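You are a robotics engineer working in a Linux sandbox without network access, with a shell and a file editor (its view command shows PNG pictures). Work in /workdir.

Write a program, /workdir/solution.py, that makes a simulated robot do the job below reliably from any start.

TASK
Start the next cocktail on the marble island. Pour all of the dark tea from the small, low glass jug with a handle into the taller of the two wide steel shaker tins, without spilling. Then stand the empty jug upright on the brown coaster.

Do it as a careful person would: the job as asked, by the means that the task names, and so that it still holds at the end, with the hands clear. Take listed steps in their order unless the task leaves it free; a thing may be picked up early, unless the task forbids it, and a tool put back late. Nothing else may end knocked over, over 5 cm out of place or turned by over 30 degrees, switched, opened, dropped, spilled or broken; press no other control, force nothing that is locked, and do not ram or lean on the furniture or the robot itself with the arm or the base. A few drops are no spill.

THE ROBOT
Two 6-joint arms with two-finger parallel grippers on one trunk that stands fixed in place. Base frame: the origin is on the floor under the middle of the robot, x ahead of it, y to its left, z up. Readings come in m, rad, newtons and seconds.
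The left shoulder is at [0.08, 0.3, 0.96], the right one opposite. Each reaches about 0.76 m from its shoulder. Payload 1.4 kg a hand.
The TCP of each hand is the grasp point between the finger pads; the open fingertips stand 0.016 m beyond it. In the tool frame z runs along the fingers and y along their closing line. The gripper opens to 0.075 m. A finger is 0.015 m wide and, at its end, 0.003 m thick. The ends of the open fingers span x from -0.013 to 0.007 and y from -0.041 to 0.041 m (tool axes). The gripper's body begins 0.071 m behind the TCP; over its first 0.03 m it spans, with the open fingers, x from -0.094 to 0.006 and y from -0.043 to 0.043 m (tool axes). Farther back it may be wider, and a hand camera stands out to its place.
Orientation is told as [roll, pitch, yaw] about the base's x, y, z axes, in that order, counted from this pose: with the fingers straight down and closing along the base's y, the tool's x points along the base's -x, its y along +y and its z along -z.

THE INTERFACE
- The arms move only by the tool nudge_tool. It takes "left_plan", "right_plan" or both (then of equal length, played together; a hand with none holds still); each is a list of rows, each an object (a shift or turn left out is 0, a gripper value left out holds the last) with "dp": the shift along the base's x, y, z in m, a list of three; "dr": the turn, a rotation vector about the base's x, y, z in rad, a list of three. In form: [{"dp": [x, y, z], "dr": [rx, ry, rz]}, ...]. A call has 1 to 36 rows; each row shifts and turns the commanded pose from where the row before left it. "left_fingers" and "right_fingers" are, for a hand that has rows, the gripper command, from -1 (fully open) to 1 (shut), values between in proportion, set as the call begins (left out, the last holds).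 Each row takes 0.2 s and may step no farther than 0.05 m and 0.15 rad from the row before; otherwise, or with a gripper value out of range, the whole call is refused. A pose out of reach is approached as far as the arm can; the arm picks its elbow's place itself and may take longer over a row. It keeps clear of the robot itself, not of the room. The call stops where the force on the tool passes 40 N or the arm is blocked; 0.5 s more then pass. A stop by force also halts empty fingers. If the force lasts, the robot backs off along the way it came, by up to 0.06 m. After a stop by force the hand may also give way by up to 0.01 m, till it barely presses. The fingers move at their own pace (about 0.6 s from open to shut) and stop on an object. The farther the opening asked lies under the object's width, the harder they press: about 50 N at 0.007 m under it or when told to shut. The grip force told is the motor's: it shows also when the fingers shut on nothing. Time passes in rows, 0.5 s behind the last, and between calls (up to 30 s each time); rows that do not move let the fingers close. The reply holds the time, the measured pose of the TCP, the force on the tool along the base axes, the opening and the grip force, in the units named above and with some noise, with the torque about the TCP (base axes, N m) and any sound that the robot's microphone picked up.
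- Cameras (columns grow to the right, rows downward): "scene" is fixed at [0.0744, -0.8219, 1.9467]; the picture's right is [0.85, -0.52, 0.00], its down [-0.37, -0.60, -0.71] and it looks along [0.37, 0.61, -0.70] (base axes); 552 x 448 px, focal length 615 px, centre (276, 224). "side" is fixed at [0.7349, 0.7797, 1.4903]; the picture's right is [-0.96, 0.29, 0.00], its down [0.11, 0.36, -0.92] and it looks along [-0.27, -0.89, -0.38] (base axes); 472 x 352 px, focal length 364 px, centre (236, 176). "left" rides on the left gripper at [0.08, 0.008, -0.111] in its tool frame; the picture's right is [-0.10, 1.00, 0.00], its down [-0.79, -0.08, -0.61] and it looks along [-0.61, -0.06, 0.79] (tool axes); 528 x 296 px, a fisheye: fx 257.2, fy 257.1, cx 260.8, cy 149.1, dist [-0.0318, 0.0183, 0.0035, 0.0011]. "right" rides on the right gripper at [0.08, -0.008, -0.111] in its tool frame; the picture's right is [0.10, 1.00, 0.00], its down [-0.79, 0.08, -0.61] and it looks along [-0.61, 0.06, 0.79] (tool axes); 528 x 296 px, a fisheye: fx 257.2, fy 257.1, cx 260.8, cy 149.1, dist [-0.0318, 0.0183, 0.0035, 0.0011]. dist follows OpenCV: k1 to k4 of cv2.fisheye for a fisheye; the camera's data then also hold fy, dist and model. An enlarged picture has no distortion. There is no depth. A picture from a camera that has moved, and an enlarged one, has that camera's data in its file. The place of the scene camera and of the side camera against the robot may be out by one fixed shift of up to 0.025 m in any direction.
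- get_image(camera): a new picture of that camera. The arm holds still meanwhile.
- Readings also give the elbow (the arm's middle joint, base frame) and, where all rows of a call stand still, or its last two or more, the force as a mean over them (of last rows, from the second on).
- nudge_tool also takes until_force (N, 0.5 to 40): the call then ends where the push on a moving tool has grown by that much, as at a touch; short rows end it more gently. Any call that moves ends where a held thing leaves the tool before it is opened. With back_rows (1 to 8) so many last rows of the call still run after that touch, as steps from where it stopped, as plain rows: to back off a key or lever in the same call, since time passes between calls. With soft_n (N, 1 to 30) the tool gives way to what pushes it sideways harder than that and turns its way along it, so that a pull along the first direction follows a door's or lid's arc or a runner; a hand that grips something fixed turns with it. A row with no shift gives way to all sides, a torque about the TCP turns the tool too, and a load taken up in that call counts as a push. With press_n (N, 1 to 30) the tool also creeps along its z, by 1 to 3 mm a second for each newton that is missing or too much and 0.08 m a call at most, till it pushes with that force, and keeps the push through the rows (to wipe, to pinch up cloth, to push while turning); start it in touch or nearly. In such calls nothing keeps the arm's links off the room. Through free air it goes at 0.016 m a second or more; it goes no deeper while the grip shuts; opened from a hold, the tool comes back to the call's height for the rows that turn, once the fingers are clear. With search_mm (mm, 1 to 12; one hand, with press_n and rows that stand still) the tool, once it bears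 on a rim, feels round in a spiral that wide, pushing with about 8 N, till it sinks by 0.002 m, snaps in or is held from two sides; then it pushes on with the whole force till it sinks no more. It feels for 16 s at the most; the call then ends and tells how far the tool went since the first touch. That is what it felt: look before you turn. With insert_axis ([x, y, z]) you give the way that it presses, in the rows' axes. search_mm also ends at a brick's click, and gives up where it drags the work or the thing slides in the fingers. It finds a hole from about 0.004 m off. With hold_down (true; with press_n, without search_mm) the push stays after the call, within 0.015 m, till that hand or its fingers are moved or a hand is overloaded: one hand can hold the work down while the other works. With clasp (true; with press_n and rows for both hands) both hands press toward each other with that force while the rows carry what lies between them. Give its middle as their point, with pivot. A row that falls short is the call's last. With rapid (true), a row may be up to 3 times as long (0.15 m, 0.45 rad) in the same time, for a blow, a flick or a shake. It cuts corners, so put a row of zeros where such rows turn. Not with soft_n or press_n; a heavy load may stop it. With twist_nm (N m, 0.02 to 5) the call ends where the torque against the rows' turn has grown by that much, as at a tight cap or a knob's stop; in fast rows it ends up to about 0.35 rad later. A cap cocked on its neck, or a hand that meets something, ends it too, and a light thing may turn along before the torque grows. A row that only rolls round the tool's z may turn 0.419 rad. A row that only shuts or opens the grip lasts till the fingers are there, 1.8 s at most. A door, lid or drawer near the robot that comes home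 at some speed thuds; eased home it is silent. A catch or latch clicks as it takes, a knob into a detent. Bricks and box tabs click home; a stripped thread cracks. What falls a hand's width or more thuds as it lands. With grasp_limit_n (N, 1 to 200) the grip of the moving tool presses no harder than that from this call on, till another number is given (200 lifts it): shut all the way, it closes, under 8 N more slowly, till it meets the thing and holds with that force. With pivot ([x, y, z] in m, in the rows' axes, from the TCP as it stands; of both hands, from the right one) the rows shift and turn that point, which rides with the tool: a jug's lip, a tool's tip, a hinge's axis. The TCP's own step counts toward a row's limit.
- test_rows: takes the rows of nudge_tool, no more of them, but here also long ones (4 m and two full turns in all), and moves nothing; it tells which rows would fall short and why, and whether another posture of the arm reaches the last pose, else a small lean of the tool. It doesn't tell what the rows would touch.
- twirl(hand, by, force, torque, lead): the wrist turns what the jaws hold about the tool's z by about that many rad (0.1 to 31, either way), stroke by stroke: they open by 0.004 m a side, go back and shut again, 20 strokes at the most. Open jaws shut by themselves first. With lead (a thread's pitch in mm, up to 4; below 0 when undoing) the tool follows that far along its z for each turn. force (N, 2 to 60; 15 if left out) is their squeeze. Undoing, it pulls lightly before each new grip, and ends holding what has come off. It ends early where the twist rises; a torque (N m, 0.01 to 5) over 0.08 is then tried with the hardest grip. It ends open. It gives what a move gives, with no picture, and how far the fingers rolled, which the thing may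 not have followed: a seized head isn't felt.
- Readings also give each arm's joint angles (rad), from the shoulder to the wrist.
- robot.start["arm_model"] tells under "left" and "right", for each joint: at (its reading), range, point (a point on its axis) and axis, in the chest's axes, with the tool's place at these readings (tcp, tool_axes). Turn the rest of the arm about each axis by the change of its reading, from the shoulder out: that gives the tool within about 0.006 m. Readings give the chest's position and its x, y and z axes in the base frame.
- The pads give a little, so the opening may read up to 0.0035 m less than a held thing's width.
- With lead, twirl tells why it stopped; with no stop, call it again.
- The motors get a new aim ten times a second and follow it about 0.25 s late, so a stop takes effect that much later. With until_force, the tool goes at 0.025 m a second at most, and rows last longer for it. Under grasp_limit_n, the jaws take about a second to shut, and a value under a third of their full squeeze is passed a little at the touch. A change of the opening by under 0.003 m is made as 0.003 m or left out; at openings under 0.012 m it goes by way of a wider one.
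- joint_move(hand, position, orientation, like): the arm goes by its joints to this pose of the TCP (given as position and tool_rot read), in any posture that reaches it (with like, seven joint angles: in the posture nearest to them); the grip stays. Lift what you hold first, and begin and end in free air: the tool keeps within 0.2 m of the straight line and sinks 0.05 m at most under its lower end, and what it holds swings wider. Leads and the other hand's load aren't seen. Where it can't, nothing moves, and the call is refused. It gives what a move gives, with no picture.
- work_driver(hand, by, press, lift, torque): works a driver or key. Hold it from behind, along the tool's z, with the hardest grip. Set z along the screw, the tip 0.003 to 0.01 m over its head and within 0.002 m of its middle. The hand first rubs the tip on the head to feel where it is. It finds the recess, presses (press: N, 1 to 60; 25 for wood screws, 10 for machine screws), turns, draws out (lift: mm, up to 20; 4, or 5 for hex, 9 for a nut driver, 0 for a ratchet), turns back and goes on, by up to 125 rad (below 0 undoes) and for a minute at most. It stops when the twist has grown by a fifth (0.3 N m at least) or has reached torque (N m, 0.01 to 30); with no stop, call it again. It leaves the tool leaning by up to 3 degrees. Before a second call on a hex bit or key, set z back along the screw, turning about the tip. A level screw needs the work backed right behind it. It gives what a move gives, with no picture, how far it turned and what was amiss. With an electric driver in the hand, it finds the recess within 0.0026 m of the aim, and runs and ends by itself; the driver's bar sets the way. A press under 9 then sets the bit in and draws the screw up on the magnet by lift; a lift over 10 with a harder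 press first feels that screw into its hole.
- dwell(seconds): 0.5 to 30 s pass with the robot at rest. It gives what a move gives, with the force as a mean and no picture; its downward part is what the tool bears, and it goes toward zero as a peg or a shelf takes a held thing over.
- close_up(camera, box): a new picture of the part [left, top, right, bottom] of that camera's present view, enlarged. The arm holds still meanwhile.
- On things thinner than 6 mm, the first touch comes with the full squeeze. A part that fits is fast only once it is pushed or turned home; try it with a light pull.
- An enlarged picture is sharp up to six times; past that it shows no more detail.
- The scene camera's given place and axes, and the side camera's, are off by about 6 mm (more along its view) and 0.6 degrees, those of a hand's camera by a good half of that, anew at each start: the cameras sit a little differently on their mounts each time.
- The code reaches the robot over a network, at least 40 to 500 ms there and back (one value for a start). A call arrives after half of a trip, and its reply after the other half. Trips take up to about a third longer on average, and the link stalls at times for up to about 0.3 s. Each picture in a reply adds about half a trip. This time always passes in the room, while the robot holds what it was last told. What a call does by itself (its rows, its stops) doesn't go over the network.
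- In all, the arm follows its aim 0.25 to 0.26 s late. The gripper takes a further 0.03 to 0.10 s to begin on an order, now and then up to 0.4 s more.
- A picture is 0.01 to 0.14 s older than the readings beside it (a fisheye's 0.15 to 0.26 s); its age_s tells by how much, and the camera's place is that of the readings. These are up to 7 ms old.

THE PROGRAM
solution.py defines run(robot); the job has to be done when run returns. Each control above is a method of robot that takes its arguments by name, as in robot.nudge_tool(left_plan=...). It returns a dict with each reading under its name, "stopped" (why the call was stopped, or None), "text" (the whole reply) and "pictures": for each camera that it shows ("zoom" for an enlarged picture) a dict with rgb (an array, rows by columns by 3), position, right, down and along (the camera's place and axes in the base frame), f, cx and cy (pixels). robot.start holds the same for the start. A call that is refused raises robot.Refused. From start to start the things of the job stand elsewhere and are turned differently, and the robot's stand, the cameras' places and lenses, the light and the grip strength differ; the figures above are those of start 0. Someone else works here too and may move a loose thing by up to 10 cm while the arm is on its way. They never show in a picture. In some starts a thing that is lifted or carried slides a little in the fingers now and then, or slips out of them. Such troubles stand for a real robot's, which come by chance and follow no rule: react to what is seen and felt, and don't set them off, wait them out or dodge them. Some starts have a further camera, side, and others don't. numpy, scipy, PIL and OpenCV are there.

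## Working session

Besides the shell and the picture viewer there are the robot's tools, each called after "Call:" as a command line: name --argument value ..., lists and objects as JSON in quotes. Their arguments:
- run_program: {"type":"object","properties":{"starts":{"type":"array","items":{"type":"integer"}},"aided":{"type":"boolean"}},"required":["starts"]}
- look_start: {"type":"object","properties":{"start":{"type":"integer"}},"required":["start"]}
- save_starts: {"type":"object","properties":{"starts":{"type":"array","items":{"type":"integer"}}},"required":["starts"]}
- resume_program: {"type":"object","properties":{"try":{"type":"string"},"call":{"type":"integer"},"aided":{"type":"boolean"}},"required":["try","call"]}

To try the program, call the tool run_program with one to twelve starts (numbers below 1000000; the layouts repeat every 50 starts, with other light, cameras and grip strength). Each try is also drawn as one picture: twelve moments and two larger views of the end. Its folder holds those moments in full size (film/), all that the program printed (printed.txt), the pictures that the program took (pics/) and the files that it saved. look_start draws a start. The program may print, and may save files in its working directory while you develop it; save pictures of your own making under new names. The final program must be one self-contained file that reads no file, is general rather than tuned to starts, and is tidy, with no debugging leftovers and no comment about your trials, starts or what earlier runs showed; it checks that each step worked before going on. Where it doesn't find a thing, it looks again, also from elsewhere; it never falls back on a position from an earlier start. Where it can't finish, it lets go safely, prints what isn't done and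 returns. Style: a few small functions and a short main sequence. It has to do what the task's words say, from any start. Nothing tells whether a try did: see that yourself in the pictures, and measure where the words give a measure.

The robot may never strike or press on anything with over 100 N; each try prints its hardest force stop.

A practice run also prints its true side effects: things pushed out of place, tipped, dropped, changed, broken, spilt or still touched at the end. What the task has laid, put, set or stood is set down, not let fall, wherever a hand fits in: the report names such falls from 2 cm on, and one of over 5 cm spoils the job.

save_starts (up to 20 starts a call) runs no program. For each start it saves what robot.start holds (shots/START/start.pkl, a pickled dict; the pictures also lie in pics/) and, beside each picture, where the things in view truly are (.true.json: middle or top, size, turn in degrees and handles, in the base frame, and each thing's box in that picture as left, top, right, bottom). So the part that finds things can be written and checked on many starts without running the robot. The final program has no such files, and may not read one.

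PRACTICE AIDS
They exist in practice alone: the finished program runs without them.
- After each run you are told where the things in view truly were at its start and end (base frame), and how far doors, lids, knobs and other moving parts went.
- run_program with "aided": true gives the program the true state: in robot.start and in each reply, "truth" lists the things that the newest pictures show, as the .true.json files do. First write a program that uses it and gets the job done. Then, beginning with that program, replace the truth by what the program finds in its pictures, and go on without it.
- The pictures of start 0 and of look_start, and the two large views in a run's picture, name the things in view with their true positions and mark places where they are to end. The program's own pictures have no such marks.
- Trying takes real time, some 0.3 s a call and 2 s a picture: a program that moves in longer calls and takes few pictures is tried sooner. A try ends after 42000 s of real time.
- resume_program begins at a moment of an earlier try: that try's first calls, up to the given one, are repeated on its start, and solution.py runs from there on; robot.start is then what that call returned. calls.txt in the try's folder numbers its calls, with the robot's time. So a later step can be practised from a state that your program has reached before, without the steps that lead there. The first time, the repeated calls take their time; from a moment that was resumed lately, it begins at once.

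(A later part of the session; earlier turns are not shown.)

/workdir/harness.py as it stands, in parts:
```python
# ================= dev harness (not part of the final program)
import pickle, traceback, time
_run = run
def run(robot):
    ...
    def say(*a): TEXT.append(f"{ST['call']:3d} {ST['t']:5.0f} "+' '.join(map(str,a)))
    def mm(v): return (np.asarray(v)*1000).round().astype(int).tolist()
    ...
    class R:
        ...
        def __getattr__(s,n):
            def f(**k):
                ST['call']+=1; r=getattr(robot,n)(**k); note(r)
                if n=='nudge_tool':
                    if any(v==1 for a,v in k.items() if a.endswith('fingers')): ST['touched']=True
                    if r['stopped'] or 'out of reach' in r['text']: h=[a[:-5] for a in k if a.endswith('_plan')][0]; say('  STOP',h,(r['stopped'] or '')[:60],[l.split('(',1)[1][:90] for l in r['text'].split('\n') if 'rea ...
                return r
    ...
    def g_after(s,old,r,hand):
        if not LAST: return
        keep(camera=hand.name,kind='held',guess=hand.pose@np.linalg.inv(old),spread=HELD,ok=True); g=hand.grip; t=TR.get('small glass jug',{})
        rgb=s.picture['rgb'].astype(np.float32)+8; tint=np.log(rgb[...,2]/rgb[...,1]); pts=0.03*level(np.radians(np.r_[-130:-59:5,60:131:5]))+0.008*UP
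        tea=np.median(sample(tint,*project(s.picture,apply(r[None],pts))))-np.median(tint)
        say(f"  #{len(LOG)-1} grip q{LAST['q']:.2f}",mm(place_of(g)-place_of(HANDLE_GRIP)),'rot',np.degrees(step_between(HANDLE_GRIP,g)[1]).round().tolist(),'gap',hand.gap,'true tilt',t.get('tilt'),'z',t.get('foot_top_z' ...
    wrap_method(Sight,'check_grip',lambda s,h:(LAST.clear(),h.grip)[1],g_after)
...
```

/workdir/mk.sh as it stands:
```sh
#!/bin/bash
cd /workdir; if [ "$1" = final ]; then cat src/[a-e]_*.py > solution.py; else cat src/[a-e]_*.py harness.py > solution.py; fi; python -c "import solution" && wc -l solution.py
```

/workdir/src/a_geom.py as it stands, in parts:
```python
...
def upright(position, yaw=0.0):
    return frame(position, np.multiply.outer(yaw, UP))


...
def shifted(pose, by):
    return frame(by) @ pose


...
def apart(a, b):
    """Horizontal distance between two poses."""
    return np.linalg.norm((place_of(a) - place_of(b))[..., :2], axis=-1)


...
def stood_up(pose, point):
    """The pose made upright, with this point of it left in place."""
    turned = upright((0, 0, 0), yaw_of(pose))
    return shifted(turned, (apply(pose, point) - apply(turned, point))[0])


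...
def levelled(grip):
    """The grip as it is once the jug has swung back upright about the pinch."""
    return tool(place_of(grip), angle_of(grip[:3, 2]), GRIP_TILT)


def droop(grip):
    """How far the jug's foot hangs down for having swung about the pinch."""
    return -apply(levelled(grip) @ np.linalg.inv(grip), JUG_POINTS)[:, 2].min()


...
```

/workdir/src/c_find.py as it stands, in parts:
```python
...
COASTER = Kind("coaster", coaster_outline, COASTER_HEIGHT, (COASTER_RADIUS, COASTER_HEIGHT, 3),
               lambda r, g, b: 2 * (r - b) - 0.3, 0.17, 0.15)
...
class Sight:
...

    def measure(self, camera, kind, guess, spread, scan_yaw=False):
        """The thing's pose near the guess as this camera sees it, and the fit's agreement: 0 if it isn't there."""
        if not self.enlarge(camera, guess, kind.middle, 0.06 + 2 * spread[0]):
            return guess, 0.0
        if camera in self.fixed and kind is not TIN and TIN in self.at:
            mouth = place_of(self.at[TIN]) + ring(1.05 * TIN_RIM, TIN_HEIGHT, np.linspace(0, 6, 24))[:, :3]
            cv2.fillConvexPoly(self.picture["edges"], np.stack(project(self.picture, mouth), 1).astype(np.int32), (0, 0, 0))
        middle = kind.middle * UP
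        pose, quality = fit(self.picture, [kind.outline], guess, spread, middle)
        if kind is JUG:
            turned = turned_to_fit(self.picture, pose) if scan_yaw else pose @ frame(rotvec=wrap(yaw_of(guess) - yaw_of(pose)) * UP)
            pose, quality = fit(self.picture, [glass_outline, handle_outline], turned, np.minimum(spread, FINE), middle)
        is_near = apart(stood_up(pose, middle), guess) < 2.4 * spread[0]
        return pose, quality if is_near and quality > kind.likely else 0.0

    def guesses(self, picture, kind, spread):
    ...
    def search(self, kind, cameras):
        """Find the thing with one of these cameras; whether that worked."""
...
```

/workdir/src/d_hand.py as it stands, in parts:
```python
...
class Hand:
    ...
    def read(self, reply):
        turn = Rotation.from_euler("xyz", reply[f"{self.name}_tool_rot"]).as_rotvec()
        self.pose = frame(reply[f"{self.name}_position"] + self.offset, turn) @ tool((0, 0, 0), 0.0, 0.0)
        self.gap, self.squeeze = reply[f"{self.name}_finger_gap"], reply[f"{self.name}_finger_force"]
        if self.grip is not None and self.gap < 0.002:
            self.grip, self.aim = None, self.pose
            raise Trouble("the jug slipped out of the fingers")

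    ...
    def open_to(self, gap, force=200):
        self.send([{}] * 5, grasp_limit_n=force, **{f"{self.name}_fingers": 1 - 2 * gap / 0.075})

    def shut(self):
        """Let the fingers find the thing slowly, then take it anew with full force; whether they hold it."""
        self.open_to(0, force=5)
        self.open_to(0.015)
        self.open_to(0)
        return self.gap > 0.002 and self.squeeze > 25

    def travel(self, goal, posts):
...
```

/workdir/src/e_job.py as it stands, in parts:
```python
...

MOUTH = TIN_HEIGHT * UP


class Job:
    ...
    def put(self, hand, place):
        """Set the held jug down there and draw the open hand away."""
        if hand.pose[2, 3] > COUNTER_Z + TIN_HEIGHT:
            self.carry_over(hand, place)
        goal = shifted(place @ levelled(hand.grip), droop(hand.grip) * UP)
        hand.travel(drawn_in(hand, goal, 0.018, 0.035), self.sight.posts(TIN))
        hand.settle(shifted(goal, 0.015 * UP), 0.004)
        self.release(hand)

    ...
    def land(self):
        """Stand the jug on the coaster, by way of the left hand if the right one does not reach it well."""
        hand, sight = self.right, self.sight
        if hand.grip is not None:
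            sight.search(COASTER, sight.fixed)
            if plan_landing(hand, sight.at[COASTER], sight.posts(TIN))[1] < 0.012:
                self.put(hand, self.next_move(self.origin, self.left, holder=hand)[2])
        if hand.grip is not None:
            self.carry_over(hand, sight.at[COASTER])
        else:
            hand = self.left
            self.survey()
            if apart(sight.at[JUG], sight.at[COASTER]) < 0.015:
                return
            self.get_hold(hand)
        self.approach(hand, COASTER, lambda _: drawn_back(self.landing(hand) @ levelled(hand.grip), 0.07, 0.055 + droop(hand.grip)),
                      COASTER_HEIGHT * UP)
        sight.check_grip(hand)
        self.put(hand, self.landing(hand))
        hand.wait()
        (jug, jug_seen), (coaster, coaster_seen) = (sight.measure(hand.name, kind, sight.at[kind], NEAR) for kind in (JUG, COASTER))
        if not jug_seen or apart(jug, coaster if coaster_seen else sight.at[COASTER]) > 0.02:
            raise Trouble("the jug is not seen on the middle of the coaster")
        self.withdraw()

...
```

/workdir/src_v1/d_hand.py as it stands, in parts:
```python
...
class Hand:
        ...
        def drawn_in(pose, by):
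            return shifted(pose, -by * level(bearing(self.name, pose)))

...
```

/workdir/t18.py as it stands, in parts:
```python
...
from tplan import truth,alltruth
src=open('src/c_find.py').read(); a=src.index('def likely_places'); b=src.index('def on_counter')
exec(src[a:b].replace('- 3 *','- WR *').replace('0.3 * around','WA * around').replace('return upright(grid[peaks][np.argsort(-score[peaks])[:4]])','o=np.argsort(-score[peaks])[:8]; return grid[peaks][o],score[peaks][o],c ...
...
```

```bash
cd /workdir; sed -n 84,98p runs/021_start7/calls.txt | cut -c1-200; for r in 022 023 024 025 026 027; do echo "== $r"; cut -c1-700 runs/${r}_start7/printed.txt | head -12; done; echo; cut -c1-900 runs/028_start0/printed.txt
```

```text
84 134.6 s dwell
85 134.7 s close_up
86 137.7 s nudge_tool
87 138.9 s nudge_tool
88 142.4 s nudge_tool
89 144.0 s nudge_tool
90 145.8 s nudge_tool
91 146.0 s get_image
92 148.7 s nudge_tool
93 149.8 s dwell
94 149.9 s close_up
95 154.5 s nudge_tool
96 157.7 s nudge_tool
97 161.0 s nudge_tool
98 161.1 s get_image
== 022
wait 159.1 0.0065 53 ([24, 30, 25], 11, 196) 
wait 163.9 0.0065 53 ([24, 31, 25], 12, 197) 
wait 168.7 0.0065 53 ([24, 30, 25], 11, 198) 
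up 170.1 0.0065 53 ([24, 29, 27], 12, 219) 
up 171.6 0.0065 53 ([25, 29, 26], 12, 234) 
up 173.4 0.0 41 ([-353, -883, -1144], 56, -918) stopped in row 3 (right hand): the held thing left
== 023
wait 155.6 0.0065 ([41, 14, -18], 11, 196)  | pitch 157.2 0.0065 ([47, 15, -14], 37, 193)  | pitch 159.4 0.0 ([-85935, 89487, -15556], 59, -60970) stopped in row 4 (ri | 
== 024
wait 151.1 0.0065 ([33, 7, -20], 4, 17)  | [1.054, -0.147, 0.0, 1.805, -0.065, 2.51, -0.01] [-1.139, -1.538, 1.253]
pitch 154.1 0.0 ([-57848, 110558, -8390], 133, -61004) stopped in row 9 (ri | 
== 025
wait 151.1 0.0065 ([33, 7, -20], 4, 17)  | [0.463, 0.021, 0.0, 2.365, -0.785, 1.288, 1.536] [1.543, -0.026, -0.824]
roll 155.3 0.0065 ([17, 20, -14], 93, 135)  | mv 156.8 0.0062 ([18, 20, -14], 93, 150)  | mv 158.3 0.0062 ([18, 20, -15], 93, 174)  | mv 159.7 0.0062 ([17, 19, -15], 93, 198)  | mv 161.1 0.0068 ([18, 20, -20], 93, 222)  | mv 162.5 0.0062 ([17, 20, -20], 93, 246)  | mv 163.9 0.0062 ([17, 21, -20], 93, 270)  | mv 165.4 0.0062 ([17, 21, -20], 93, 295)  | mv 166.8 0.0062 ([16, 21, -20], 93, 319)  | mv 168.2 0.0062 ([16, 21, -19], 93, 346)  | mv 169.6 0.0062 ([15, 21, -20], 93, 373)  | mv 171.0 0.0062 ([14, 22, -20], 93, 398)  | mv 172.5 0.0062 ([14, 22, -20], 94, 423)  | 
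== 026
wait 151.1 0.0065 ([33, 7, -20], 4, 17)  | 27.5
up 155.0 0.0068 ([-2, 18, -38], 54, 106)  | 27 156.4 0.0068 ([-2, 18, -38], 54, 130)  | 27 157.8 0.0068 ([-3, 20, -37], 54, 155)  | 27 159.2 0.0068 ([1, 22, -34], 54, 187)  | 27 160.2 0.0068 ([-2, 21, -36], 54, 183)  | 26 161.3 0.0068 ([-2, 21, -36], 54, 185)  | 27 162.3 0.0068 ([-2, 22, -36], 54, 186)  | 27 163.4 0.0068 ([-4, 21, -38], 55, 181)  | 27 164.4 0.0068 ([-2, 22, -36], 54, 184)  | 27 165.5 0.0068 ([-3, 22, -37], 54, 183)  | 27 166.5 0.0068 ([-3, 21, -37], 54, 184)  | 0 167.5 0.0018 ([-403, 26, -286], 112, -282)  | 
== 027
0 3 t6 f-0  | 1 3 t5 f-1  | 2 3 t5 f-2  | 3 3 t4 f-1  | 3 3 t4 f-2  | 4 3 t4 f-5  | 6 3 t4 f-5  | 8 5 t5 f-5  | 14 10 t5 f-5  | 19 16 t5 f-5  | 24 20 t5 f-4  | 30 27 t5 f-6  | 37 33 t5 f-6  | 43 39 t5 f-5  | 49 45 t5 f-4  | 56 52 t5 f-6  | 77 0 t0 f-2 0.0 stopped in row 3 (ri| 

0 1 t1 f2  | 0 1 t1 f-2  | 1 1 t1 f-2  | 3 2 t2 f-4  | 4 2 t3 f-4  | 6 3 t4 f-4  | 8 4 t4 f-4  | 13 9 t5 f-6  | 17 12 t5 f-6  | 21 17 t5 f-4  | 28 24 t5 f-6  | 35 31 t5 f-4  | 40 36 t5 f-6  | 48 44 t5 f-6  | 56 53 t5 f-7  | 64 61 t4 f-7  | 72 68 t4 f-6  | 79 76 t4 f-6  | 84 80 t5 f-6  | 91 87 t4 f-3  | 98 94 t4 f-6  | 119 1 t0 f-1 0.0 stopped in row 3 (ri| 
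```

```bash
cd /workdir; ls runs/025_start7 runs/022_start7; cat runs/025_start7/calls.txt | tail -30; cat exp1.py | head -40
```

```text
runs/022_start7:
calls.txt
film
film.png
pics
printed.txt
solution.py

runs/025_start7:
calls.txt
film
film.png
pics
printed.txt
solution.py
93 149.8 s dwell
94 149.9 s close_up
95 151.1 s dwell
96 151.2 s close_up
97 155.3 s nudge_tool
98 155.4 s close_up
99 156.8 s nudge_tool
100 157.0 s close_up
101 158.3 s nudge_tool
102 158.4 s close_up
103 159.7 s nudge_tool
104 159.8 s close_up
105 161.1 s nudge_tool
106 161.2 s close_up
107 162.5 s nudge_tool
108 162.6 s close_up
109 163.9 s nudge_tool
110 164.1 s close_up
111 165.4 s nudge_tool
112 165.5 s close_up
113 166.8 s nudge_tool
114 166.9 s close_up
115 168.2 s nudge_tool
116 168.3 s close_up
117 169.6 s nudge_tool
118 169.7 s close_up
119 171.0 s nudge_tool
120 171.2 s close_up
121 172.5 s nudge_tool
122 172.6 s close_up

# ---- experiment: grip placements
def run(robot):
    TR={}; LASTR={}
    class R:
        Refused=robot.Refused; start=robot.start
        def __getattr__(s,n):
            def f(**k):
                r=getattr(robot,n)(**k); LASTR.update(r)
                for t in r.get('truth') or []: TR[t['name']]=t
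                return r
            return f
    rb=R(); job=Job(rb); G=globals(); sight=job.sight; right,left=job.right,job.left
    for _ in range(3):
        job.survey(); hand,grip,goal=job.next_move(sight.at[JUG],right)
        if goal is None: break
        job.slide(hand,grip,goal)
    jug=sight.at[JUG]; h=yaw_of(jug)-np.pi/2
    left.open_to(0.075)
    left.travel(tool(apply(jug,np.array([-0.05,0.12,0.075]))[0],max(h,-1.2),np.radians(45)),sight.posts(TIN,JUG))
    def side(name):
        sight.enlarge('left',right.pose,0.0,0.07); cv2.imwrite(name+'.png',sight.picture['rgb'][...,::-1]); return TR['small glass jug']['tilt']
    for k,(x,z,t) in enumerate(VAR):
        G['HANDLE_GRIP']=g=tool((x/1000,0,z/1000),0.0,np.radians(t)); G['GRIP_TILT']=np.radians(t)
        try:
            sight.search(JUG,sight.fixed)
            job.grasp(right,g); g4=right.gap; miss=(1000*(place_of(np.linalg.inv(job.origin)@right.pose)-place_of(g))).round()
            right.open_to(0); right.grip=np.linalg.inv(job.origin)@right.pose; f=LASTR['right_finger_force']
            t0=side(f'a{k}')
            right.move(shifted(right.pose,0.045*UP),speed=0.05); right.wait(); t1=side(f'b{k}')
            p=right.aim; right.move(p@frame(rotvec=-0.3*p[0,:3]*0+p[:3,:3].T@(0.3*level(yaw_of(job.origin)))),p,turn_speed=0.3,correct=0); right.wait(2); t2=side(f'c{k}')
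            sight.check_grip(right)
            print(k,(x,z,t),'miss',miss,'gap',g4,right.gap,'F',f,'tilt',t0,t1,t2,'fit',np.degrees(step_between(g,right.grip)[1]).round(),(1000*place_of(right.grip)).round())
            job.release(right)
        except Trouble as e:
            print(k,e); job.release(right)
VAR=[(-59,29,52),(-59,23,52),(-59,35,52),(-65,29,52),(-54,29,52),(-65,23,52),(-65,35,52),(-59,44,60)]
```

```bash
cd /workdir; tail -22 runs/025_start7/solution.py; cat > solution.py <<'E'
import numpy as np
def run(robot):
    def look(r,tag=''):
        z=robot.close_up(camera='right',box=[160,20,370,230]); j=[t for t in z['truth'] if t['name']=='small glass jug'][0]
        p=np.array(r['right_position'])
        print(tag,r['time_s'],round(1000*(j['centre'][2]-0.948)),(1000*(np.array(j['centre'])-p)).round().astype(int).tolist(),f"t{j['tilt']} y{j['yaw']}",r['right_finger_gap'],r['right_finger_force'],(r['stopped'] or '')[:20])
    look(robot.dwell(seconds=0.5))
    for k in range(14):
        r=robot.nudge_tool(right_plan=[{'dp':[0,0,0.003]}]); 
        if k%3==2 or abs(r['right_finger_gap']-0.0062)>0.00015: look(r)
        else: print(' ',r['time_s'],r['right_finger_gap'],r['right_finger_force'])
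E
```

```text
import numpy as np
from scipy.spatial.transform import Rotation
def run(robot):
    def look(tag,r):
        z=robot.close_up(camera='right',box=[160,20,370,230]); j=[t for t in z['truth'] if t['name']=='small glass jug']
        p=np.array(r['right_position']); R=Rotation.from_euler('xyz',r['right_tool_rot']).as_matrix()
        print(tag,round(r['time_s'],1),r['right_finger_gap'],j and ((1000*(j[0]['centre']-p)@R).round().astype(int).tolist(),j[0]['tilt'],round(1000*(j[0]['foot_top_z'][0]-0.915))),(r['stopped'] or '')[:20],end=' | ')
        return r['right_finger_gap']>0.002
    r=robot.dwell(seconds=0.5); look('wait',r)
    f=-Rotation.from_euler('xyz',r['right_tool_rot']).as_matrix()[:,2]; ax=np.cross(f,[0,0,1]); ax/=np.linalg.norm(ax)
    back=-np.array([f[0],f[1],0])/np.hypot(f[0],f[1])
    rows=[{'dp':(0.006*back+[0,0,0.02]).tolist()} for k in range(5)]+[{'dr':(-back*0.13).tolist()}]*12
    r=robot.nudge_tool(right_plan=rows); print(r['right_joint angles'],r['right_tool_rot'])
    if not look('roll',r): return
    for k in range(12):
        if not look('mv',robot.nudge_tool(right_plan=[{'dp':(0.003*back+[0,0,0.008]).tolist()}]*3)): break
```

Call:
resume_program --try "025_start7" --call 104 --aided true

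```text
start 7: the program ran to its end; ended at 174 s after 21 calls; force stops 0; side effects: tea jug tipped; spilled 149 ml or g; tea jug is still touched; something was spilt; picture: runs/029_start7/film.png
truly, at the start (base frame, m): small glass jug middle [0.59, 0.043, 0.948], turned -90.0 degrees; large shaker tin middle [0.572, -0.222, 1.003], turned -126.0 degrees; coaster middle [0.545, 0.251, 0.918], turned -136.0 degrees; vodka bottle middle [0.68, 0.293, 1.067], turned 82.0 degrees; tall cocktail glass middle [0.65, -0.473, 0.994], turned 90.0 degrees; ice cube middle [0.635, -0.467, 1.054], turned 71.0 degrees; ice cube middle [0.665, -0.464, 1.055], turned -56.0 degrees; tall cocktail glass middle [0.646, -0.572, 0.994], turned 90.0 degrees; ice cube middle [0.636, -0.565, 1.055], turned 70.0 degrees; ice cube middle [0.661, -0.573, 1.057], turned -94.0 degrees; long bar spoon middle [0.807, 0.123, 0.921], turned -175.0 degrees; wooden cork stopper middle [0.68, 0.293, 1.219], turned 82.0 degrees; steel jigger middle [0.814, 0.172, 0.976], turned 90.0 degrees; black napkin middle [0.778, 0.076, 0.917], its own corners [[0.871, 0.01, 0.916], [0.872, 0.016, 0.917], [0.864, 0.014, 0.918], [0.864, 0.016, 0.919]], 26% lying open
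truly, at the end (base frame, m): small glass jug middle [0.432, -0.013, 1.203], turned 12.0 degrees; large shaker tin middle [0.572, -0.222, 1.003], turned -126.0 degrees; coaster middle [0.545, 0.251, 0.918], turned -136.0 degrees; wooden cork stopper middle [0.68, 0.293, 1.219], turned 82.0 degrees; vodka bottle middle [0.68, 0.293, 1.067], turned 82.0 degrees
truly, parts that move: island barware drawer slides from 0 (shut) to 400 (open) mm: 0 at the start, 0 to 0 on the way, 0 at the end
 161.1 213 [23, 1, 20] t93 y10.0 0.0062 52.9 
  162.1 0.0062 53.1
  163.0 0.0062 53.2
 163.8 221 [23, 1, 19] t93 y10.0 0.0062 53.4 
  164.8 0.0062 53.2
  165.7 0.0062 53.0
 166.5 229 [23, 2, 19] t92 y10.0 0.0062 52.9 
 167.5 232 [26, 3, 22] t92 y12.0 0.007 31.4 
  168.5 0.0062 53.2
 169.4 239 [26, 4, 20] t92 y12.0 0.0062 53.3 
  170.4 0.0062 53.1
  171.3 0.0062 52.8
 172.2 249 [26, 4, 20] t92 y12.0 0.0062 52.9 
  173.2 0.0062 53.1
  174.0 0.0062 53.1
```

```bash
cd /workdir; sed -n 103,118p runs/029_start7/calls.txt | tr '\n' ';'; cat > solution.py <<'E'
import numpy as np
def run(robot):
    def look():
        z=robot.close_up(camera='right',box=[200,60,330,190]); j=[t for t in z['truth'] if t['name']=='small glass jug'][0]
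        return (z['time_s'],z['right_finger_gap'],z['right_finger_force'],(1000*(np.array(j['centre'])-z['right_position'])).round().astype(int).tolist())
    for k in range(30):
        r=robot.nudge_tool(right_plan=[{'dp':[0,0,0.0007]}])
        o=[(r['time_s'],r['right_finger_gap'],r['right_finger_force']),look()]
        if min(x[2] for x in o)<51.5 or abs(o[1][3][1]-2)>1:
            print(k,o+[look() for _ in range(4)]); break
    print(k,o)
E
```

```text
103 159.8 s nudge_tool;104 159.9 s close_up;105 161.1 s dwell;106 161.2 s close_up;107 162.1 s nudge_tool;108 163.0 s nudge_tool;109 163.8 s nudge_tool;110 163.9 s close_up;111 164.8 s nudge_tool;112 165.7 s nudge_tool;113 166.5 s nudge_tool;114 166.6 s close_up;115 167.5 s nudge_tool;116 167.6 s close_up;117 168.5 s nudge_tool;118 169.4 s nudge_tool;
```

Call:
resume_program --try "029_start7" --call 114 --aided true

```text
start 7: the program crashed; ended at 168 s after 2 calls; force stops 0; side effects: tea jug tipped; spilled 149 ml or g; tea jug is still touched; something was spilt; picture: runs/030_start7/film.png
truly, at the start (base frame, m): small glass jug middle [0.59, 0.043, 0.948], turned -90.0 degrees; large shaker tin middle [0.572, -0.222, 1.003], turned -126.0 degrees; coaster middle [0.545, 0.251, 0.918], turned -136.0 degrees; vodka bottle middle [0.68, 0.293, 1.067], turned 82.0 degrees; tall cocktail glass middle [0.65, -0.473, 0.994], turned 90.0 degrees; ice cube middle [0.635, -0.467, 1.054], turned 71.0 degrees; ice cube middle [0.665, -0.464, 1.055], turned -56.0 degrees; tall cocktail glass middle [0.646, -0.572, 0.994], turned 90.0 degrees; ice cube middle [0.636, -0.565, 1.055], turned 70.0 degrees; ice cube middle [0.661, -0.573, 1.057], turned -94.0 degrees; long bar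 spoon middle [0.807, 0.123, 0.921], turned -175.0 degrees; wooden cork stopper middle [0.68, 0.293, 1.219], turned 82.0 degrees; steel jigger middle [0.814, 0.172, 0.976], turned 90.0 degrees; black napkin middle [0.778, 0.076, 0.917], its own corners [[0.871, 0.01, 0.916], [0.872, 0.016, 0.917], [0.864, 0.014, 0.918], [0.864, 0.016, 0.919]], 26% lying open
truly, at the end (base frame, m): small glass jug middle [0.429, -0.016, 1.178], turned 10.0 degrees; large shaker tin middle [0.572, -0.222, 1.003], turned -126.0 degrees; coaster middle [0.545, 0.251, 0.918], turned -136.0 degrees; wooden cork stopper middle [0.68, 0.293, 1.219], turned 82.0 degrees; vodka bottle middle [0.68, 0.293, 1.067], turned 82.0 degrees
Traceback (most recent call last):
  File "solution.py", line 8, in run
    o=[(r['time_s'],r['right_finger_gap'],r['right_finger_force']),look()]
                                                                   ~~~~^^
  File "solution.py", line 5, in look
    return (z['time_s'],z['right_finger_gap'],z['right_finger_force'],(1000*(np.array(j['centre'])-z['right_position'])).round().astype(int).tolist())
            ~^^^^^^^^^^
KeyError: 'time_s'
```

```bash
cd /workdir; cat > solution.py <<'E'
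import numpy as np
def run(robot):
    def look(p):
        z=robot.close_up(camera='right',box=[200,60,330,190]); j=[t for t in z['truth'] if t['name']=='small glass jug'][0]
        return (1000*(np.array(j['centre'])-p)).round().astype(int).tolist()
    for k in range(30):
        r=robot.nudge_tool(right_plan=[{'dp':[0,0,0.0007]}]); p=r['right_position']
        o=[(r['time_s'],r['right_finger_gap'],r['right_finger_force']),look(p)]
        if o[0][2]<51.5 or abs(o[1][0]-23)>1:
            print(k,o+[look(p) for _ in range(5)]); break
    print(k,o)
E
```

```text
(no output)
```

Call:
resume_program --try "029_start7" --call 114 --aided true

```text
start 7: the program ran to its end; ended at 170 s after 9 calls; force stops 0; side effects: tea jug tipped; spilled 149 ml or g; tea jug is still touched; something was spilt; picture: runs/031_start7/film.png
truly, at the start (base frame, m): small glass jug middle [0.59, 0.043, 0.948], turned -90.0 degrees; large shaker tin middle [0.572, -0.222, 1.003], turned -126.0 degrees; coaster middle [0.545, 0.251, 0.918], turned -136.0 degrees; vodka bottle middle [0.68, 0.293, 1.067], turned 82.0 degrees; tall cocktail glass middle [0.65, -0.473, 0.994], turned 90.0 degrees; ice cube middle [0.635, -0.467, 1.054], turned 71.0 degrees; ice cube middle [0.665, -0.464, 1.055], turned -56.0 degrees; tall cocktail glass middle [0.646, -0.572, 0.994], turned 90.0 degrees; ice cube middle [0.636, -0.565, 1.055], turned 70.0 degrees; ice cube middle [0.661, -0.573, 1.057], turned -94.0 degrees; long bar spoon middle [0.807, 0.123, 0.921], turned -175.0 degrees; wooden cork stopper middle [0.68, 0.293, 1.219], turned 82.0 degrees; steel jigger middle [0.814, 0.172, 0.976], turned 90.0 degrees; black napkin middle [0.778, 0.076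, 0.917], its own corners [[0.871, 0.01, 0.916], [0.872, 0.016, 0.917], [0.864, 0.014, 0.918], [0.864, 0.016, 0.919]], 26% lying open
truly, at the end (base frame, m): small glass jug middle [0.431, -0.016, 1.179], turned 10.0 degrees; large shaker tin middle [0.572, -0.222, 1.003], turned -126.0 degrees; coaster middle [0.545, 0.251, 0.918], turned -136.0 degrees; wooden cork stopper middle [0.68, 0.293, 1.219], turned 82.0 degrees; vodka bottle middle [0.68, 0.293, 1.067], turned 82.0 degrees
1 [(168.5, 0.0143, 3.8), [25, 2, 19], [25, 2, 19], [25, 2, 19], [25, 2, 20], [25, 2, 20], [25, 2, 20]]
1 [(168.5, 0.0143, 3.8), [25, 2, 19]]
```

```bash
cd /workdir
sed -n 84,112p runs/021_start0/text.txt | cut -c1-140; grep -n -B3 -A3 "REJECT" runs/021_start5/text.txt | cut -c1-130 | head -40; sed -n 25,30p runs/021_start0/text.txt | cut -c1-150
```

```text
175   288   down [-7, -8, -4, -1, 1]
178   295   put off by [10, -2, -7]
180   296   #53 left jug s13 q0.16  -guess [10, -3, 9] -true [-6, 15, 2] yaw1 tilt5
181   296   #54 left coaster s13 q0.21  -guess [0, 0, -1] -true [-11, 15, -1] 
181   296 PRINT Trouble while standing the jug on the coaster: the jug is not seen on the middle of the coaster.
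181   296 let_go
185   310 land
185   310 survey
187   310   #55 scene tall tin s20 q0.37  -guess [-5, -5, 9] -true [-10, 12, 9] 
189   310   #56 scene jug s20 q0.19  -guess [14, 4, 1] -true [-3, 22, -6] yaw-1 tilt0
191   310   #57 scene coaster s20 q0.22  -guess [1, 3, -2] -true [-10, 18, -2] 
191   310 survey
193   310   #58 scene tall tin s20 q0.38  -guess [-6, -7, 11] -true [-11, 10, 11] 
195   310   #59 scene jug s20 q0.18  -guess [-1, -1, 1] -true [-3, 21, -5] yaw-2 tilt0
197   310   #60 scene coaster s20 q0.22  -guess [2, 4, -4] -true [-9, 20, -4] 
197   310 take left H 108 off [-12, 18, -17]
200   322   #61 left jug s13 q0.16  -guess [-2, -10, 7] -true [-5, 12, 1] yaw0 tilt4
202   322   #62 scene tall tin s20 q0.38  -guess [-5, -5, 8] -true [-10, 12, 8] 
205   328   #63 left jug s8 q0.13  -guess [-5, 3, 1] -true [-8, 25, -5] yaw1 tilt5
210   339   miss [1, 0, 1] 6 50 tw0/2
213   343   #64 grip q0.14 [4, 0, 2] rot [0.0, 6.0, -0.0] gap 0.0063 true tilt 3 z 0.955 tea 0.04
216   348   #65 left coaster s13 q0.25  -guess [7, 5, -1] -true [-4, 20, -1] 
217   348   #66 grip q0.13 [3, 0, 3] rot [-1.0, 6.0, -0.0] gap 0.0063 true tilt 2 z 0.985 tea 0.04
217   348 put left [582, 189, 921] -14
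224   362   down [-9, -9, -5, -1, 0]
227   369   put off by [11, -2, -8]
229   370   #67 left jug s13 q0.15  -guess [6, -2, 10] -true [-7, 19, 2] yaw1 tilt2
230   370   #68 left coaster s13 q0.22  -guess [0, 2, -1] -true [-11, 18, -1] 
230   370 PRINT Trouble while standing the jug on the coaster: the jug is not seen on the middle of the coaster.
50-111   203 survey
51-114   208   #32 scene tall tin s20 q0.35  -guess [5, -6, 14] -true [-14, 25, 14] 
52-116   208   #33 scene jug s20 q0.24  -guess [3, 12, -7] -true [-16, 34, 5] yaw0 tilt0
53:118   208   #34 scene coaster s20 q0.28 REJECT -guess [-4, -52, -47] -true [-25, -16, -47] 
54:119   208   #35 scene coaster s20 q0.08 REJECT -guess [-17, -23, 17] -true [-151, 7, 17] 
55-121   208   #36 side coaster s20 q0.22  -guess [3, -14, 6] -true [-17, 22, 6] 
56-121   208 survey
57-123   208   #37 scene tall tin s20 q0.34  -guess [6, -7, 17] -true [-13, 24, 17] 
 48    75 take right H 87 off [-15, 19, 5]
 51    86   #15 right jug s13 q0.20  -guess [-3, 3, -5] -true [-5, 21, -5] yaw-1 tilt5
 53    86   #16 scene tall tin s20 q0.40  -guess [-4, -5, 8] -true [-9, 12, 8] 
 56    92   #17 right jug s8 q0.12  -guess [4, -1, -4] -true [2, 17, -4] yaw-0 tilt6
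 61   102 PRINT Trouble while pouring the tea into the tall tin: the fingers got no firm hold.
 61   102 let_go
```

```bash
cd /workdir; python - <<'E'
import re
def sub(f,a,b):
    s=open(f).read(); assert s.count(a)==1,(f,a,s.count(a)); open(f,'w').write(s.replace(a,b))
sub('src/e_job.py',"""        goal = shifted(place @ levelled(hand.grip), droop(hand.grip) * UP)
""","""        goal = drawn_in(hand, place @ levelled(hand.grip), REBOUND, droop(hand.grip))
""")
sub('src/e_job.py',"MOUTH = TIN_HEIGHT * UP\n","MOUTH = TIN_HEIGHT * UP\nREBOUND = 0.008     # how far the soft arm stretches out as it is relieved of the jug\n")
sub('src/e_job.py',"sight.at[COASTER]) < 0.015:","sight.at[COASTER]) < 0.018:")
sub('src/e_job.py',"else sight.at[COASTER]) > 0.02:","else sight.at[COASTER]) > 0.022:")
sub('src/c_find.py',"""        is_near = apart(stood_up(pose, middle), guess) < 2.4 * spread[0]
        return pose, quality if is_near and quality > kind.likely else 0.0
""","""        is_near = apart(stood_up(pose, middle), guess) < 2.4 * spread[0] or searching and quality > 1.5 * kind.sure
        return pose, quality if is_near and quality > kind.likely else 0.0
""")
s=open('src/c_find.py').read().replace('scan_yaw','searching'); open('src/c_find.py','w').write(s)
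sub('src/d_hand.py',"""        self.open_to(0.015)
        self.open_to(0)
        return self.gap > 0.002 and self.squeeze > 25
""","""        for _ in range(3):
            self.open_to(0.015)
            self.open_to(0)
            if self.squeeze > 42:
                break
        return self.gap > 0.002 and self.squeeze > 25
""")
s=open('harness.py').read().replace('scan_yaw','searching')
s=s.replace("""                    if any(v==1 for a,v""","""                    hs=[h for h in (ST['job'].hands if ST['job'] else []) if h.name+'_plan' in k]
                    for h in hs:
                        if h.grip is None: ST['path']=0
                        else:
                            rows=k[h.name+'_plan']; m=re.search(r'in row (\\d+)',r['stopped'] or '')
                            ST['path']=ST.get('path',0)+sum(np.linalg.norm(w.get('dp',0)) for w in rows[:int(m[1]) if m else None])
                            if m or r[h.name+'_finger_gap']<0.002: say('  PATH',mm(ST['path']),'z',mm(r[h.name+'_position'][2]-0.944))
                    if any(v==1 for a,v""").replace("import pickle,","import re, pickle,")
s=s.replace("f'tea {tea:.2f}')","'p',mm(ST.get('path',0)),f'tea {tea:.2f}')")
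s=s.replace("""j=TR['small glass jug']; R().get_image(camera=h.name); k=TR['small glass jug']; return f"tw{(k['yaw']-j['yaw']+180)%360-180:.0f}/{k['tilt']}\"""","return ''")
open('harness.py','w').write(s)
E
./mk.sh; grep -n "def twist" -A1 harness.py
```

```text
1070 solution.py
72:    def twist(s,h):
73-        return ''
```

Call:
run_program --starts '[1,4,6,8,9,10,11,12]' --aided true

```text
start 1: the program ran to its end; ended at 153 s after 93 calls; force stops 0; side effects: none; picture: runs/032_start1/film.png
truly, at the start (base frame, m): small glass jug middle [0.574, -0.041, 0.948], turned 59.0 degrees; large shaker tin middle [0.566, -0.288, 1.003], turned -56.0 degrees; coaster middle [0.531, 0.189, 0.918], turned 145.0 degrees; vodka bottle middle [0.68, 0.243, 1.067], turned 82.0 degrees; tall cocktail glass middle [0.65, -0.523, 0.994], turned 90.0 degrees; ice cube middle [0.635, -0.517, 1.054], turned 71.0 degrees; wooden cork stopper middle [0.68, 0.243, 1.219], turned 82.0 degrees; long bar spoon middle [0.807, 0.073, 0.921], turned -175.0 degrees; measuring jug middle [0.78, 0.51, 0.987], turned 150.0 degrees; ice cube middle [0.665, -0.514, 1.055], turned -56.0 degrees
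truly, at the end (base frame, m): small glass jug middle [0.521, 0.18, 0.954], turned 46.0 degrees; large shaker tin middle [0.566, -0.288, 1.003], turned -56.0 degrees; coaster middle [0.531, 0.189, 0.918], turned 145.0 degrees; vodka bottle middle [0.68, 0.243, 1.067], turned 82.0 degrees; ice cube middle [0.635, -0.517, 1.054], turned 71.0 degrees
truly, parts that move: island barware drawer slides from 0 (shut) to 400 (open) mm: 0 at the start, 0 to 0 on the way, 0 at the end

start 4: the program ran to its end; ended at 197 s after 159 calls; force stops 0; side effects: tea jug broken; spilled 135 ml or g; spilled 10 ml, which were soaked up; tea jug was dropped, not set down; something was spilt; picture: runs/032_start4/film.png
truly, at the start (base frame, m): small glass jug middle [0.568, 0.073, 0.948], turned 94.0 degrees; large shaker tin middle [0.635, -0.063, 1.003], turned -163.0 degrees; coaster middle [0.573, 0.27, 0.918], turned -18.0 degrees; tall cocktail glass middle [0.65, -0.373, 0.994], turned 90.0 degrees; ice cube middle [0.635, -0.367, 1.054], turned 71.0 degrees; tall cocktail glass middle [0.646, -0.472, 0.994], turned 90.0 degrees; ice cube middle [0.665, -0.364, 1.055], turned -56.0 degrees; vodka bottle middle [0.68, 0.393, 1.067], turned 82.0 degrees; ice cube middle [0.636, -0.465, 1.055], turned 70.0 degrees; ice cube middle [0.661, -0.473, 1.057], turned -94.0 degrees; long bar spoon middle [0.807, 0.223, 0.921], turned -175.0 degrees; black napkin middle [0.778, 0.176, 0.917], its own corners [[0.871, 0.11, 0.916], [0.872, 0.116, 0.917], [0.864, 0.114, 0.918], [0.864, 0.116, 0.919]], 26% lying open; steel jigger middle [0.814, 0.272, 0.976], turned 90.0 degrees; lime wedge middle [0.808, -0.391, 0.95], turned -130.0 degrees; chamomile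 tea cup middle [0.607, -0.678, 0.943], turned 90.0 degrees; island barware drawer middle [0.748, 0.075, 0.763], slid to 0.0 (shut 0.0, open 0.4)
truly, at the end (base frame, m): small glass jug middle [-4.494, 109.008, -60.035], turned 176.0 degrees; large shaker tin middle [0.635, -0.063, 1.003], turned -163.0 degrees; coaster middle [0.573, 0.27, 0.918], turned -18.0 degrees; ice cube middle [0.635, -0.367, 1.054], turned 71.0 degrees; tall cocktail glass middle [0.65, -0.373, 0.994], turned 90.0 degrees; ice cube middle [0.636, -0.465, 1.055], turned 70.0 degrees; ice cube middle [0.665, -0.364, 1.055], turned -56.0 degrees; tall cocktail glass middle [0.646, -0.472, 0.994], turned 90.0 degrees; vodka bottle middle [0.68, 0.393, 1.067], turned 82.0 degrees; ice cube middle [0.661, -0.473, 1.057], turned -94.0 degrees
truly, parts that move: island barware drawer slides from 0 (shut) to 400 (open) mm: 0 at the start, 0 to 0 on the way, 0 at the end
Trouble while pouring the tea into the tall tin: the jug slipped out of the fingers.
Trouble while pouring the tea into the tall tin: the left arm has no clear way.
Trouble while pouring the tea into the tall tin: the left arm has no clear way.
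Trouble while pouring the tea into the tall tin: the left arm has no clear way.
Trouble while pouring the tea into the tall tin: the left arm has no clear way.
Trouble while pouring the tea into the tall tin: the left arm has no clear way.
Trouble while pouring the tea into the tall tin: the left arm has no clear way.
Trouble while pouring the tea into the tall tin: the left arm has no clear way.
Trouble while pouring the tea into the tall tin: the left arm has no clear way.
Trouble while pouring the tea into the tall tin: the left arm has no clear way.
Not done: pouring the tea into the tall tin and standing the jug on the coaster

start 6: the program ran to its end; ended at 304 s after 163 calls; force stops 0; side effects: none; picture: runs/032_start6/film.png
truly, at the start (base frame, m): small glass jug middle [0.615, 0.058, 0.948], turned -18.0 degrees; large shaker tin middle [0.679, -0.126, 1.003], turned -9.0 degrees; coaster middle [0.612, 0.206, 0.918], turned -178.0 degrees; tall cocktail glass middle [0.7, -0.423, 0.994], turned 90.0 degrees; ice cube middle [0.685, -0.417, 1.054], turned 71.0 degrees; vodka bottle middle [0.73, 0.343, 1.067], turned 82.0 degrees; ice cube middle [0.715, -0.414, 1.055], turned -56.0 degrees; tall cocktail glass middle [0.696, -0.522, 0.994], turned 90.0 degrees; ice cube middle [0.686, -0.515, 1.055], turned 70.0 degrees; long bar spoon middle [0.857, 0.173, 0.921], turned -175.0 degrees
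truly, at the end (base frame, m): small glass jug middle [0.607, 0.211, 0.954], turned -10.0 degrees; large shaker tin middle [0.679, -0.126, 1.003], turned -9.0 degrees; coaster middle [0.612, 0.206, 0.918], turned -178.0 degrees
truly, parts that move: island barware drawer slides from 0 (shut) to 400 (open) mm: 0 at the start, 0 to 0 on the way, 0 at the end

start 8: the program ran to its end; ended at 216 s after 116 calls; force stops 0; side effects: none; picture: runs/032_start8/film.png
truly, at the start (base frame, m): small glass jug middle [0.588, 0.004, 0.948], turned 90.0 degrees; large shaker tin middle [0.555, -0.134, 1.003], turned 56.0 degrees; coaster middle [0.473, 0.192, 0.918], turned 129.0 degrees; vodka bottle middle [0.63, 0.293, 1.067], turned 82.0 degrees; tall cocktail glass middle [0.6, -0.473, 0.994], turned 90.0 degrees; ice cube middle [0.585, -0.467, 1.054], turned 71.0 degrees; ice cube middle [0.615, -0.464, 1.055], turned -56.0 degrees; tall cocktail glass middle [0.596, -0.572, 0.994], turned 90.0 degrees
truly, at the end (base frame, m): small glass jug middle [0.463, 0.182, 0.954], turned 51.0 degrees; large shaker tin middle [0.555, -0.134, 1.003], turned 56.0 degrees; coaster middle [0.473, 0.192, 0.918], turned 129.0 degrees; ice cube middle [0.585, -0.467, 1.054], turned 71.0 degrees; vodka bottle middle [0.63, 0.293, 1.067], turned 81.0 degrees; tall cocktail glass middle [0.6, -0.473, 0.994], turned 90.0 degrees; ice cube middle [0.615, -0.464, 1.055], turned -56.0 degrees; wooden cork stopper middle [0.63, 0.293, 1.219], turned 81.0 degrees; tall cocktail glass middle [0.596, -0.572, 0.994], turned 90.0 degrees
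truly, parts that move: island barware drawer slides from 0 (shut) to 400 (open) mm: 0 at the start, 0 to 0 on the way, 0 at the end

start 9: the program ran to its end; ended at 270 s after 157 calls; force stops 0; side effects: none; picture: runs/032_start9/film.png
truly, at the start (base frame, m): small glass jug middle [0.561, 0.059, 0.948], turned 87.0 degrees; large shaker tin middle [0.597, -0.098, 1.003], turned -108.0 degrees; coaster middle [0.566, 0.26, 0.918], turned 91.0 degrees; tall cocktail glass middle [0.65, -0.423, 0.994], turned 90.0 degrees; ice cube middle [0.635, -0.417, 1.054], turned 71.0 degrees; vodka bottle middle [0.68, 0.343, 1.067], turned 82.0 degrees; ice cube middle [0.665, -0.414, 1.055], turned -56.0 degrees; tall cocktail glass middle [0.646, -0.522, 0.994], turned 90.0 degrees; ice cube middle [0.636, -0.515, 1.055], turned 70.0 degrees; ice cube middle [0.661, -0.523, 1.057], turned -94.0 degrees; long bar spoon middle [0.807, 0.173, 0.921], turned -175.0 degrees; black napkin middle [0.778, 0.126, 0.917], its own corners [[0.871, 0.06, 0.916], [0.872, 0.066, 0.917], [0.864, 0.064, 0.918], [0.864, 0.066, 0.919]], 26% lying open; steel jigger middle [0.814, 0.222, 0.976], turned 90.0 degrees; lime wedge middle [0.808, -0.441, 0.95], turned -130.0 degrees; wooden cork stopper middle [0.68, 0.343, 1.219], turned 82.0 degrees
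truly, at the end (base frame, m): small glass jug middle [0.56, 0.262, 0.954], turned -4.0 degrees; large shaker tin middle [0.597, -0.098, 1.003], turned -108.0 degrees; coaster middle [0.566, 0.26, 0.918], turned 91.0 degrees; ice cube middle [0.635, -0.417, 1.054], turned 71.0 degrees; tall cocktail glass middle [0.65, -0.423, 0.994], turned 90.0 degrees; ice cube middle [0.665, -0.414, 1.055], turned -56.0 degrees; vodka bottle middle [0.68, 0.343, 1.067], turned 82.0 degrees; ice cube middle [0.636, -0.515, 1.055], turned 70.0 degrees
truly, parts that move: island barware drawer slides from 0 (shut) to 400 (open) mm: 0 at the start, 0 to 0 on the way, 0 at the end

start 10: the program ran to its end; ended at 223 s after 124 calls; force stops 0; side effects: none; picture: runs/032_start10/film.png
truly, at the start (base frame, m): small glass jug middle [0.589, 0.002, 0.948], turned -37.0 degrees; large shaker tin middle [0.63, -0.184, 1.003], turned 162.0 degrees; coaster middle [0.534, 0.188, 0.918], turned -7.0 degrees; vodka bottle middle [0.68, 0.293, 1.067], turned 82.0 degrees; tall cocktail glass middle [0.65, -0.473, 0.994], turned 90.0 degrees; ice cube middle [0.635, -0.467, 1.054], turned 71.0 degrees; ice cube middle [0.665, -0.464, 1.055], turned -56.0 degrees; tall cocktail glass middle [0.646, -0.572, 0.994], turned 90.0 degrees; long bar spoon middle [0.807, 0.123, 0.921], turned -175.0 degrees; wooden cork stopper middle [0.68, 0.293, 1.219], turned 82.0 degrees; steel jigger middle [0.814, 0.172, 0.976], turned 90.0 degrees; black napkin middle [0.778, 0.076, 0.917], its own corners [[0.871, 0.01, 0.916], [0.872, 0.016, 0.917], [0.864, 0.014, 0.918], [0.864, 0.016, 0.919]], 26% lying open
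truly, at the end (base frame, m): small glass jug middle [0.526, 0.178, 0.954], turned 47.0 degrees; large shaker tin middle [0.63, -0.184, 1.003], turned 162.0 degrees; coaster middle [0.534, 0.188, 0.918], turned -7.0 degrees; ice cube middle [0.635, -0.467, 1.054], turned 71.0 degrees; vodka bottle middle [0.68, 0.293, 1.067], turned 82.0 degrees; tall cocktail glass middle [0.65, -0.473, 0.994], turned 90.0 degrees; ice cube middle [0.665, -0.464, 1.055], turned -56.0 degrees
truly, parts that move: island barware drawer slides from 0 (shut) to 400 (open) mm: 0 at the start, 0 to 0 on the way, 0 at the end

start 11: the program ran to its end; ended at 265 s after 157 calls; force stops 0; side effects: none; picture: runs/032_start11/film.png
truly, at the start (base frame, m): small glass jug middle [0.608, -0.012, 0.948], turned -47.0 degrees; large shaker tin middle [0.635, -0.185, 1.003], turned 137.0 degrees; coaster middle [0.542, 0.133, 0.918], turned -86.0 degrees; vodka bottle middle [0.68, 0.293, 1.067], turned 82.0 degrees; tall cocktail glass middle [0.65, -0.473, 0.994], turned 90.0 degrees; ice cube middle [0.635, -0.467, 1.054], turned 71.0 degrees; ice cube middle [0.665, -0.464, 1.055], turned -56.0 degrees; tall cocktail glass middle [0.646, -0.572, 0.994], turned 90.0 degrees; long bar spoon middle [0.807, 0.123, 0.921], turned -175.0 degrees; wooden cork stopper middle [0.68, 0.293, 1.219], turned 82.0 degrees; steel jigger middle [0.814, 0.172, 0.976], turned 90.0 degrees; black napkin middle [0.778, 0.076, 0.917], its own corners [[0.871, 0.01, 0.916], [0.872, 0.016, 0.917], [0.864, 0.014, 0.918], [0.864, 0.016, 0.919]], 26% lying open
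truly, at the end (base frame, m): small glass jug middle [0.533, 0.131, 0.954], turned 41.0 degrees; large shaker tin middle [0.635, -0.185, 1.003], turned 137.0 degrees; coaster middle [0.542, 0.133, 0.918], turned -86.0 degrees; ice cube middle [0.635, -0.467, 1.054], turned 71.0 degrees; vodka bottle middle [0.68, 0.293, 1.067], turned 82.0 degrees; tall cocktail glass middle [0.65, -0.473, 0.994], turned 90.0 degrees; ice cube middle [0.665, -0.464, 1.055], turned -56.0 degrees
truly, parts that move: island barware drawer slides from 0 (shut) to 400 (open) mm: 0 at the start, 0 to 0 on the way, 0 at the end
Trouble while pouring the tea into the tall tin: the jug slid in the fingers as it was lifted.

start 12: the program ran to its end; ended at 187 s after 118 calls; force stops 0; side effects: none; picture: runs/032_start12/film.png
truly, at the start (base frame, m): small glass jug middle [0.638, -0.046, 0.948], turned 90.0 degrees; large shaker tin middle [0.6, -0.247, 1.003], turned -128.0 degrees; coaster middle [0.522, 0.13, 0.918], turned 107.0 degrees; vodka bottle middle [0.68, 0.243, 1.067], turned 82.0 degrees; tall cocktail glass middle [0.65, -0.523, 0.994], turned 90.0 degrees; ice cube middle [0.635, -0.517, 1.054], turned 71.0 degrees; ice cube middle [0.665, -0.514, 1.055], turned -56.0 degrees; tall cocktail glass middle [0.646, -0.622, 0.994], turned 90.0 degrees; island barware drawer middle [0.748, -0.075, 0.763], slid to 0.0 (shut 0.0, open 0.4); long bar spoon middle [0.807, 0.073, 0.921], turned -175.0 degrees; wooden cork stopper middle [0.68, 0.243, 1.219], turned 82.0 degrees
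truly, at the end (base frame, m): small glass jug middle [0.511, 0.123, 0.954], turned 42.0 degrees; large shaker tin middle [0.6, -0.247, 1.003], turned -128.0 degrees; coaster middle [0.522, 0.13, 0.918], turned 107.0 degrees; vodka bottle middle [0.68, 0.243, 1.067], turned 82.0 degrees; ice cube middle [0.635, -0.517, 1.054], turned 71.0 degrees
truly, parts that move: island barware drawer slides from 0 (shut) to 400 (open) mm: 0 at the start, 0 to 0 on the way, 0 at the end
```

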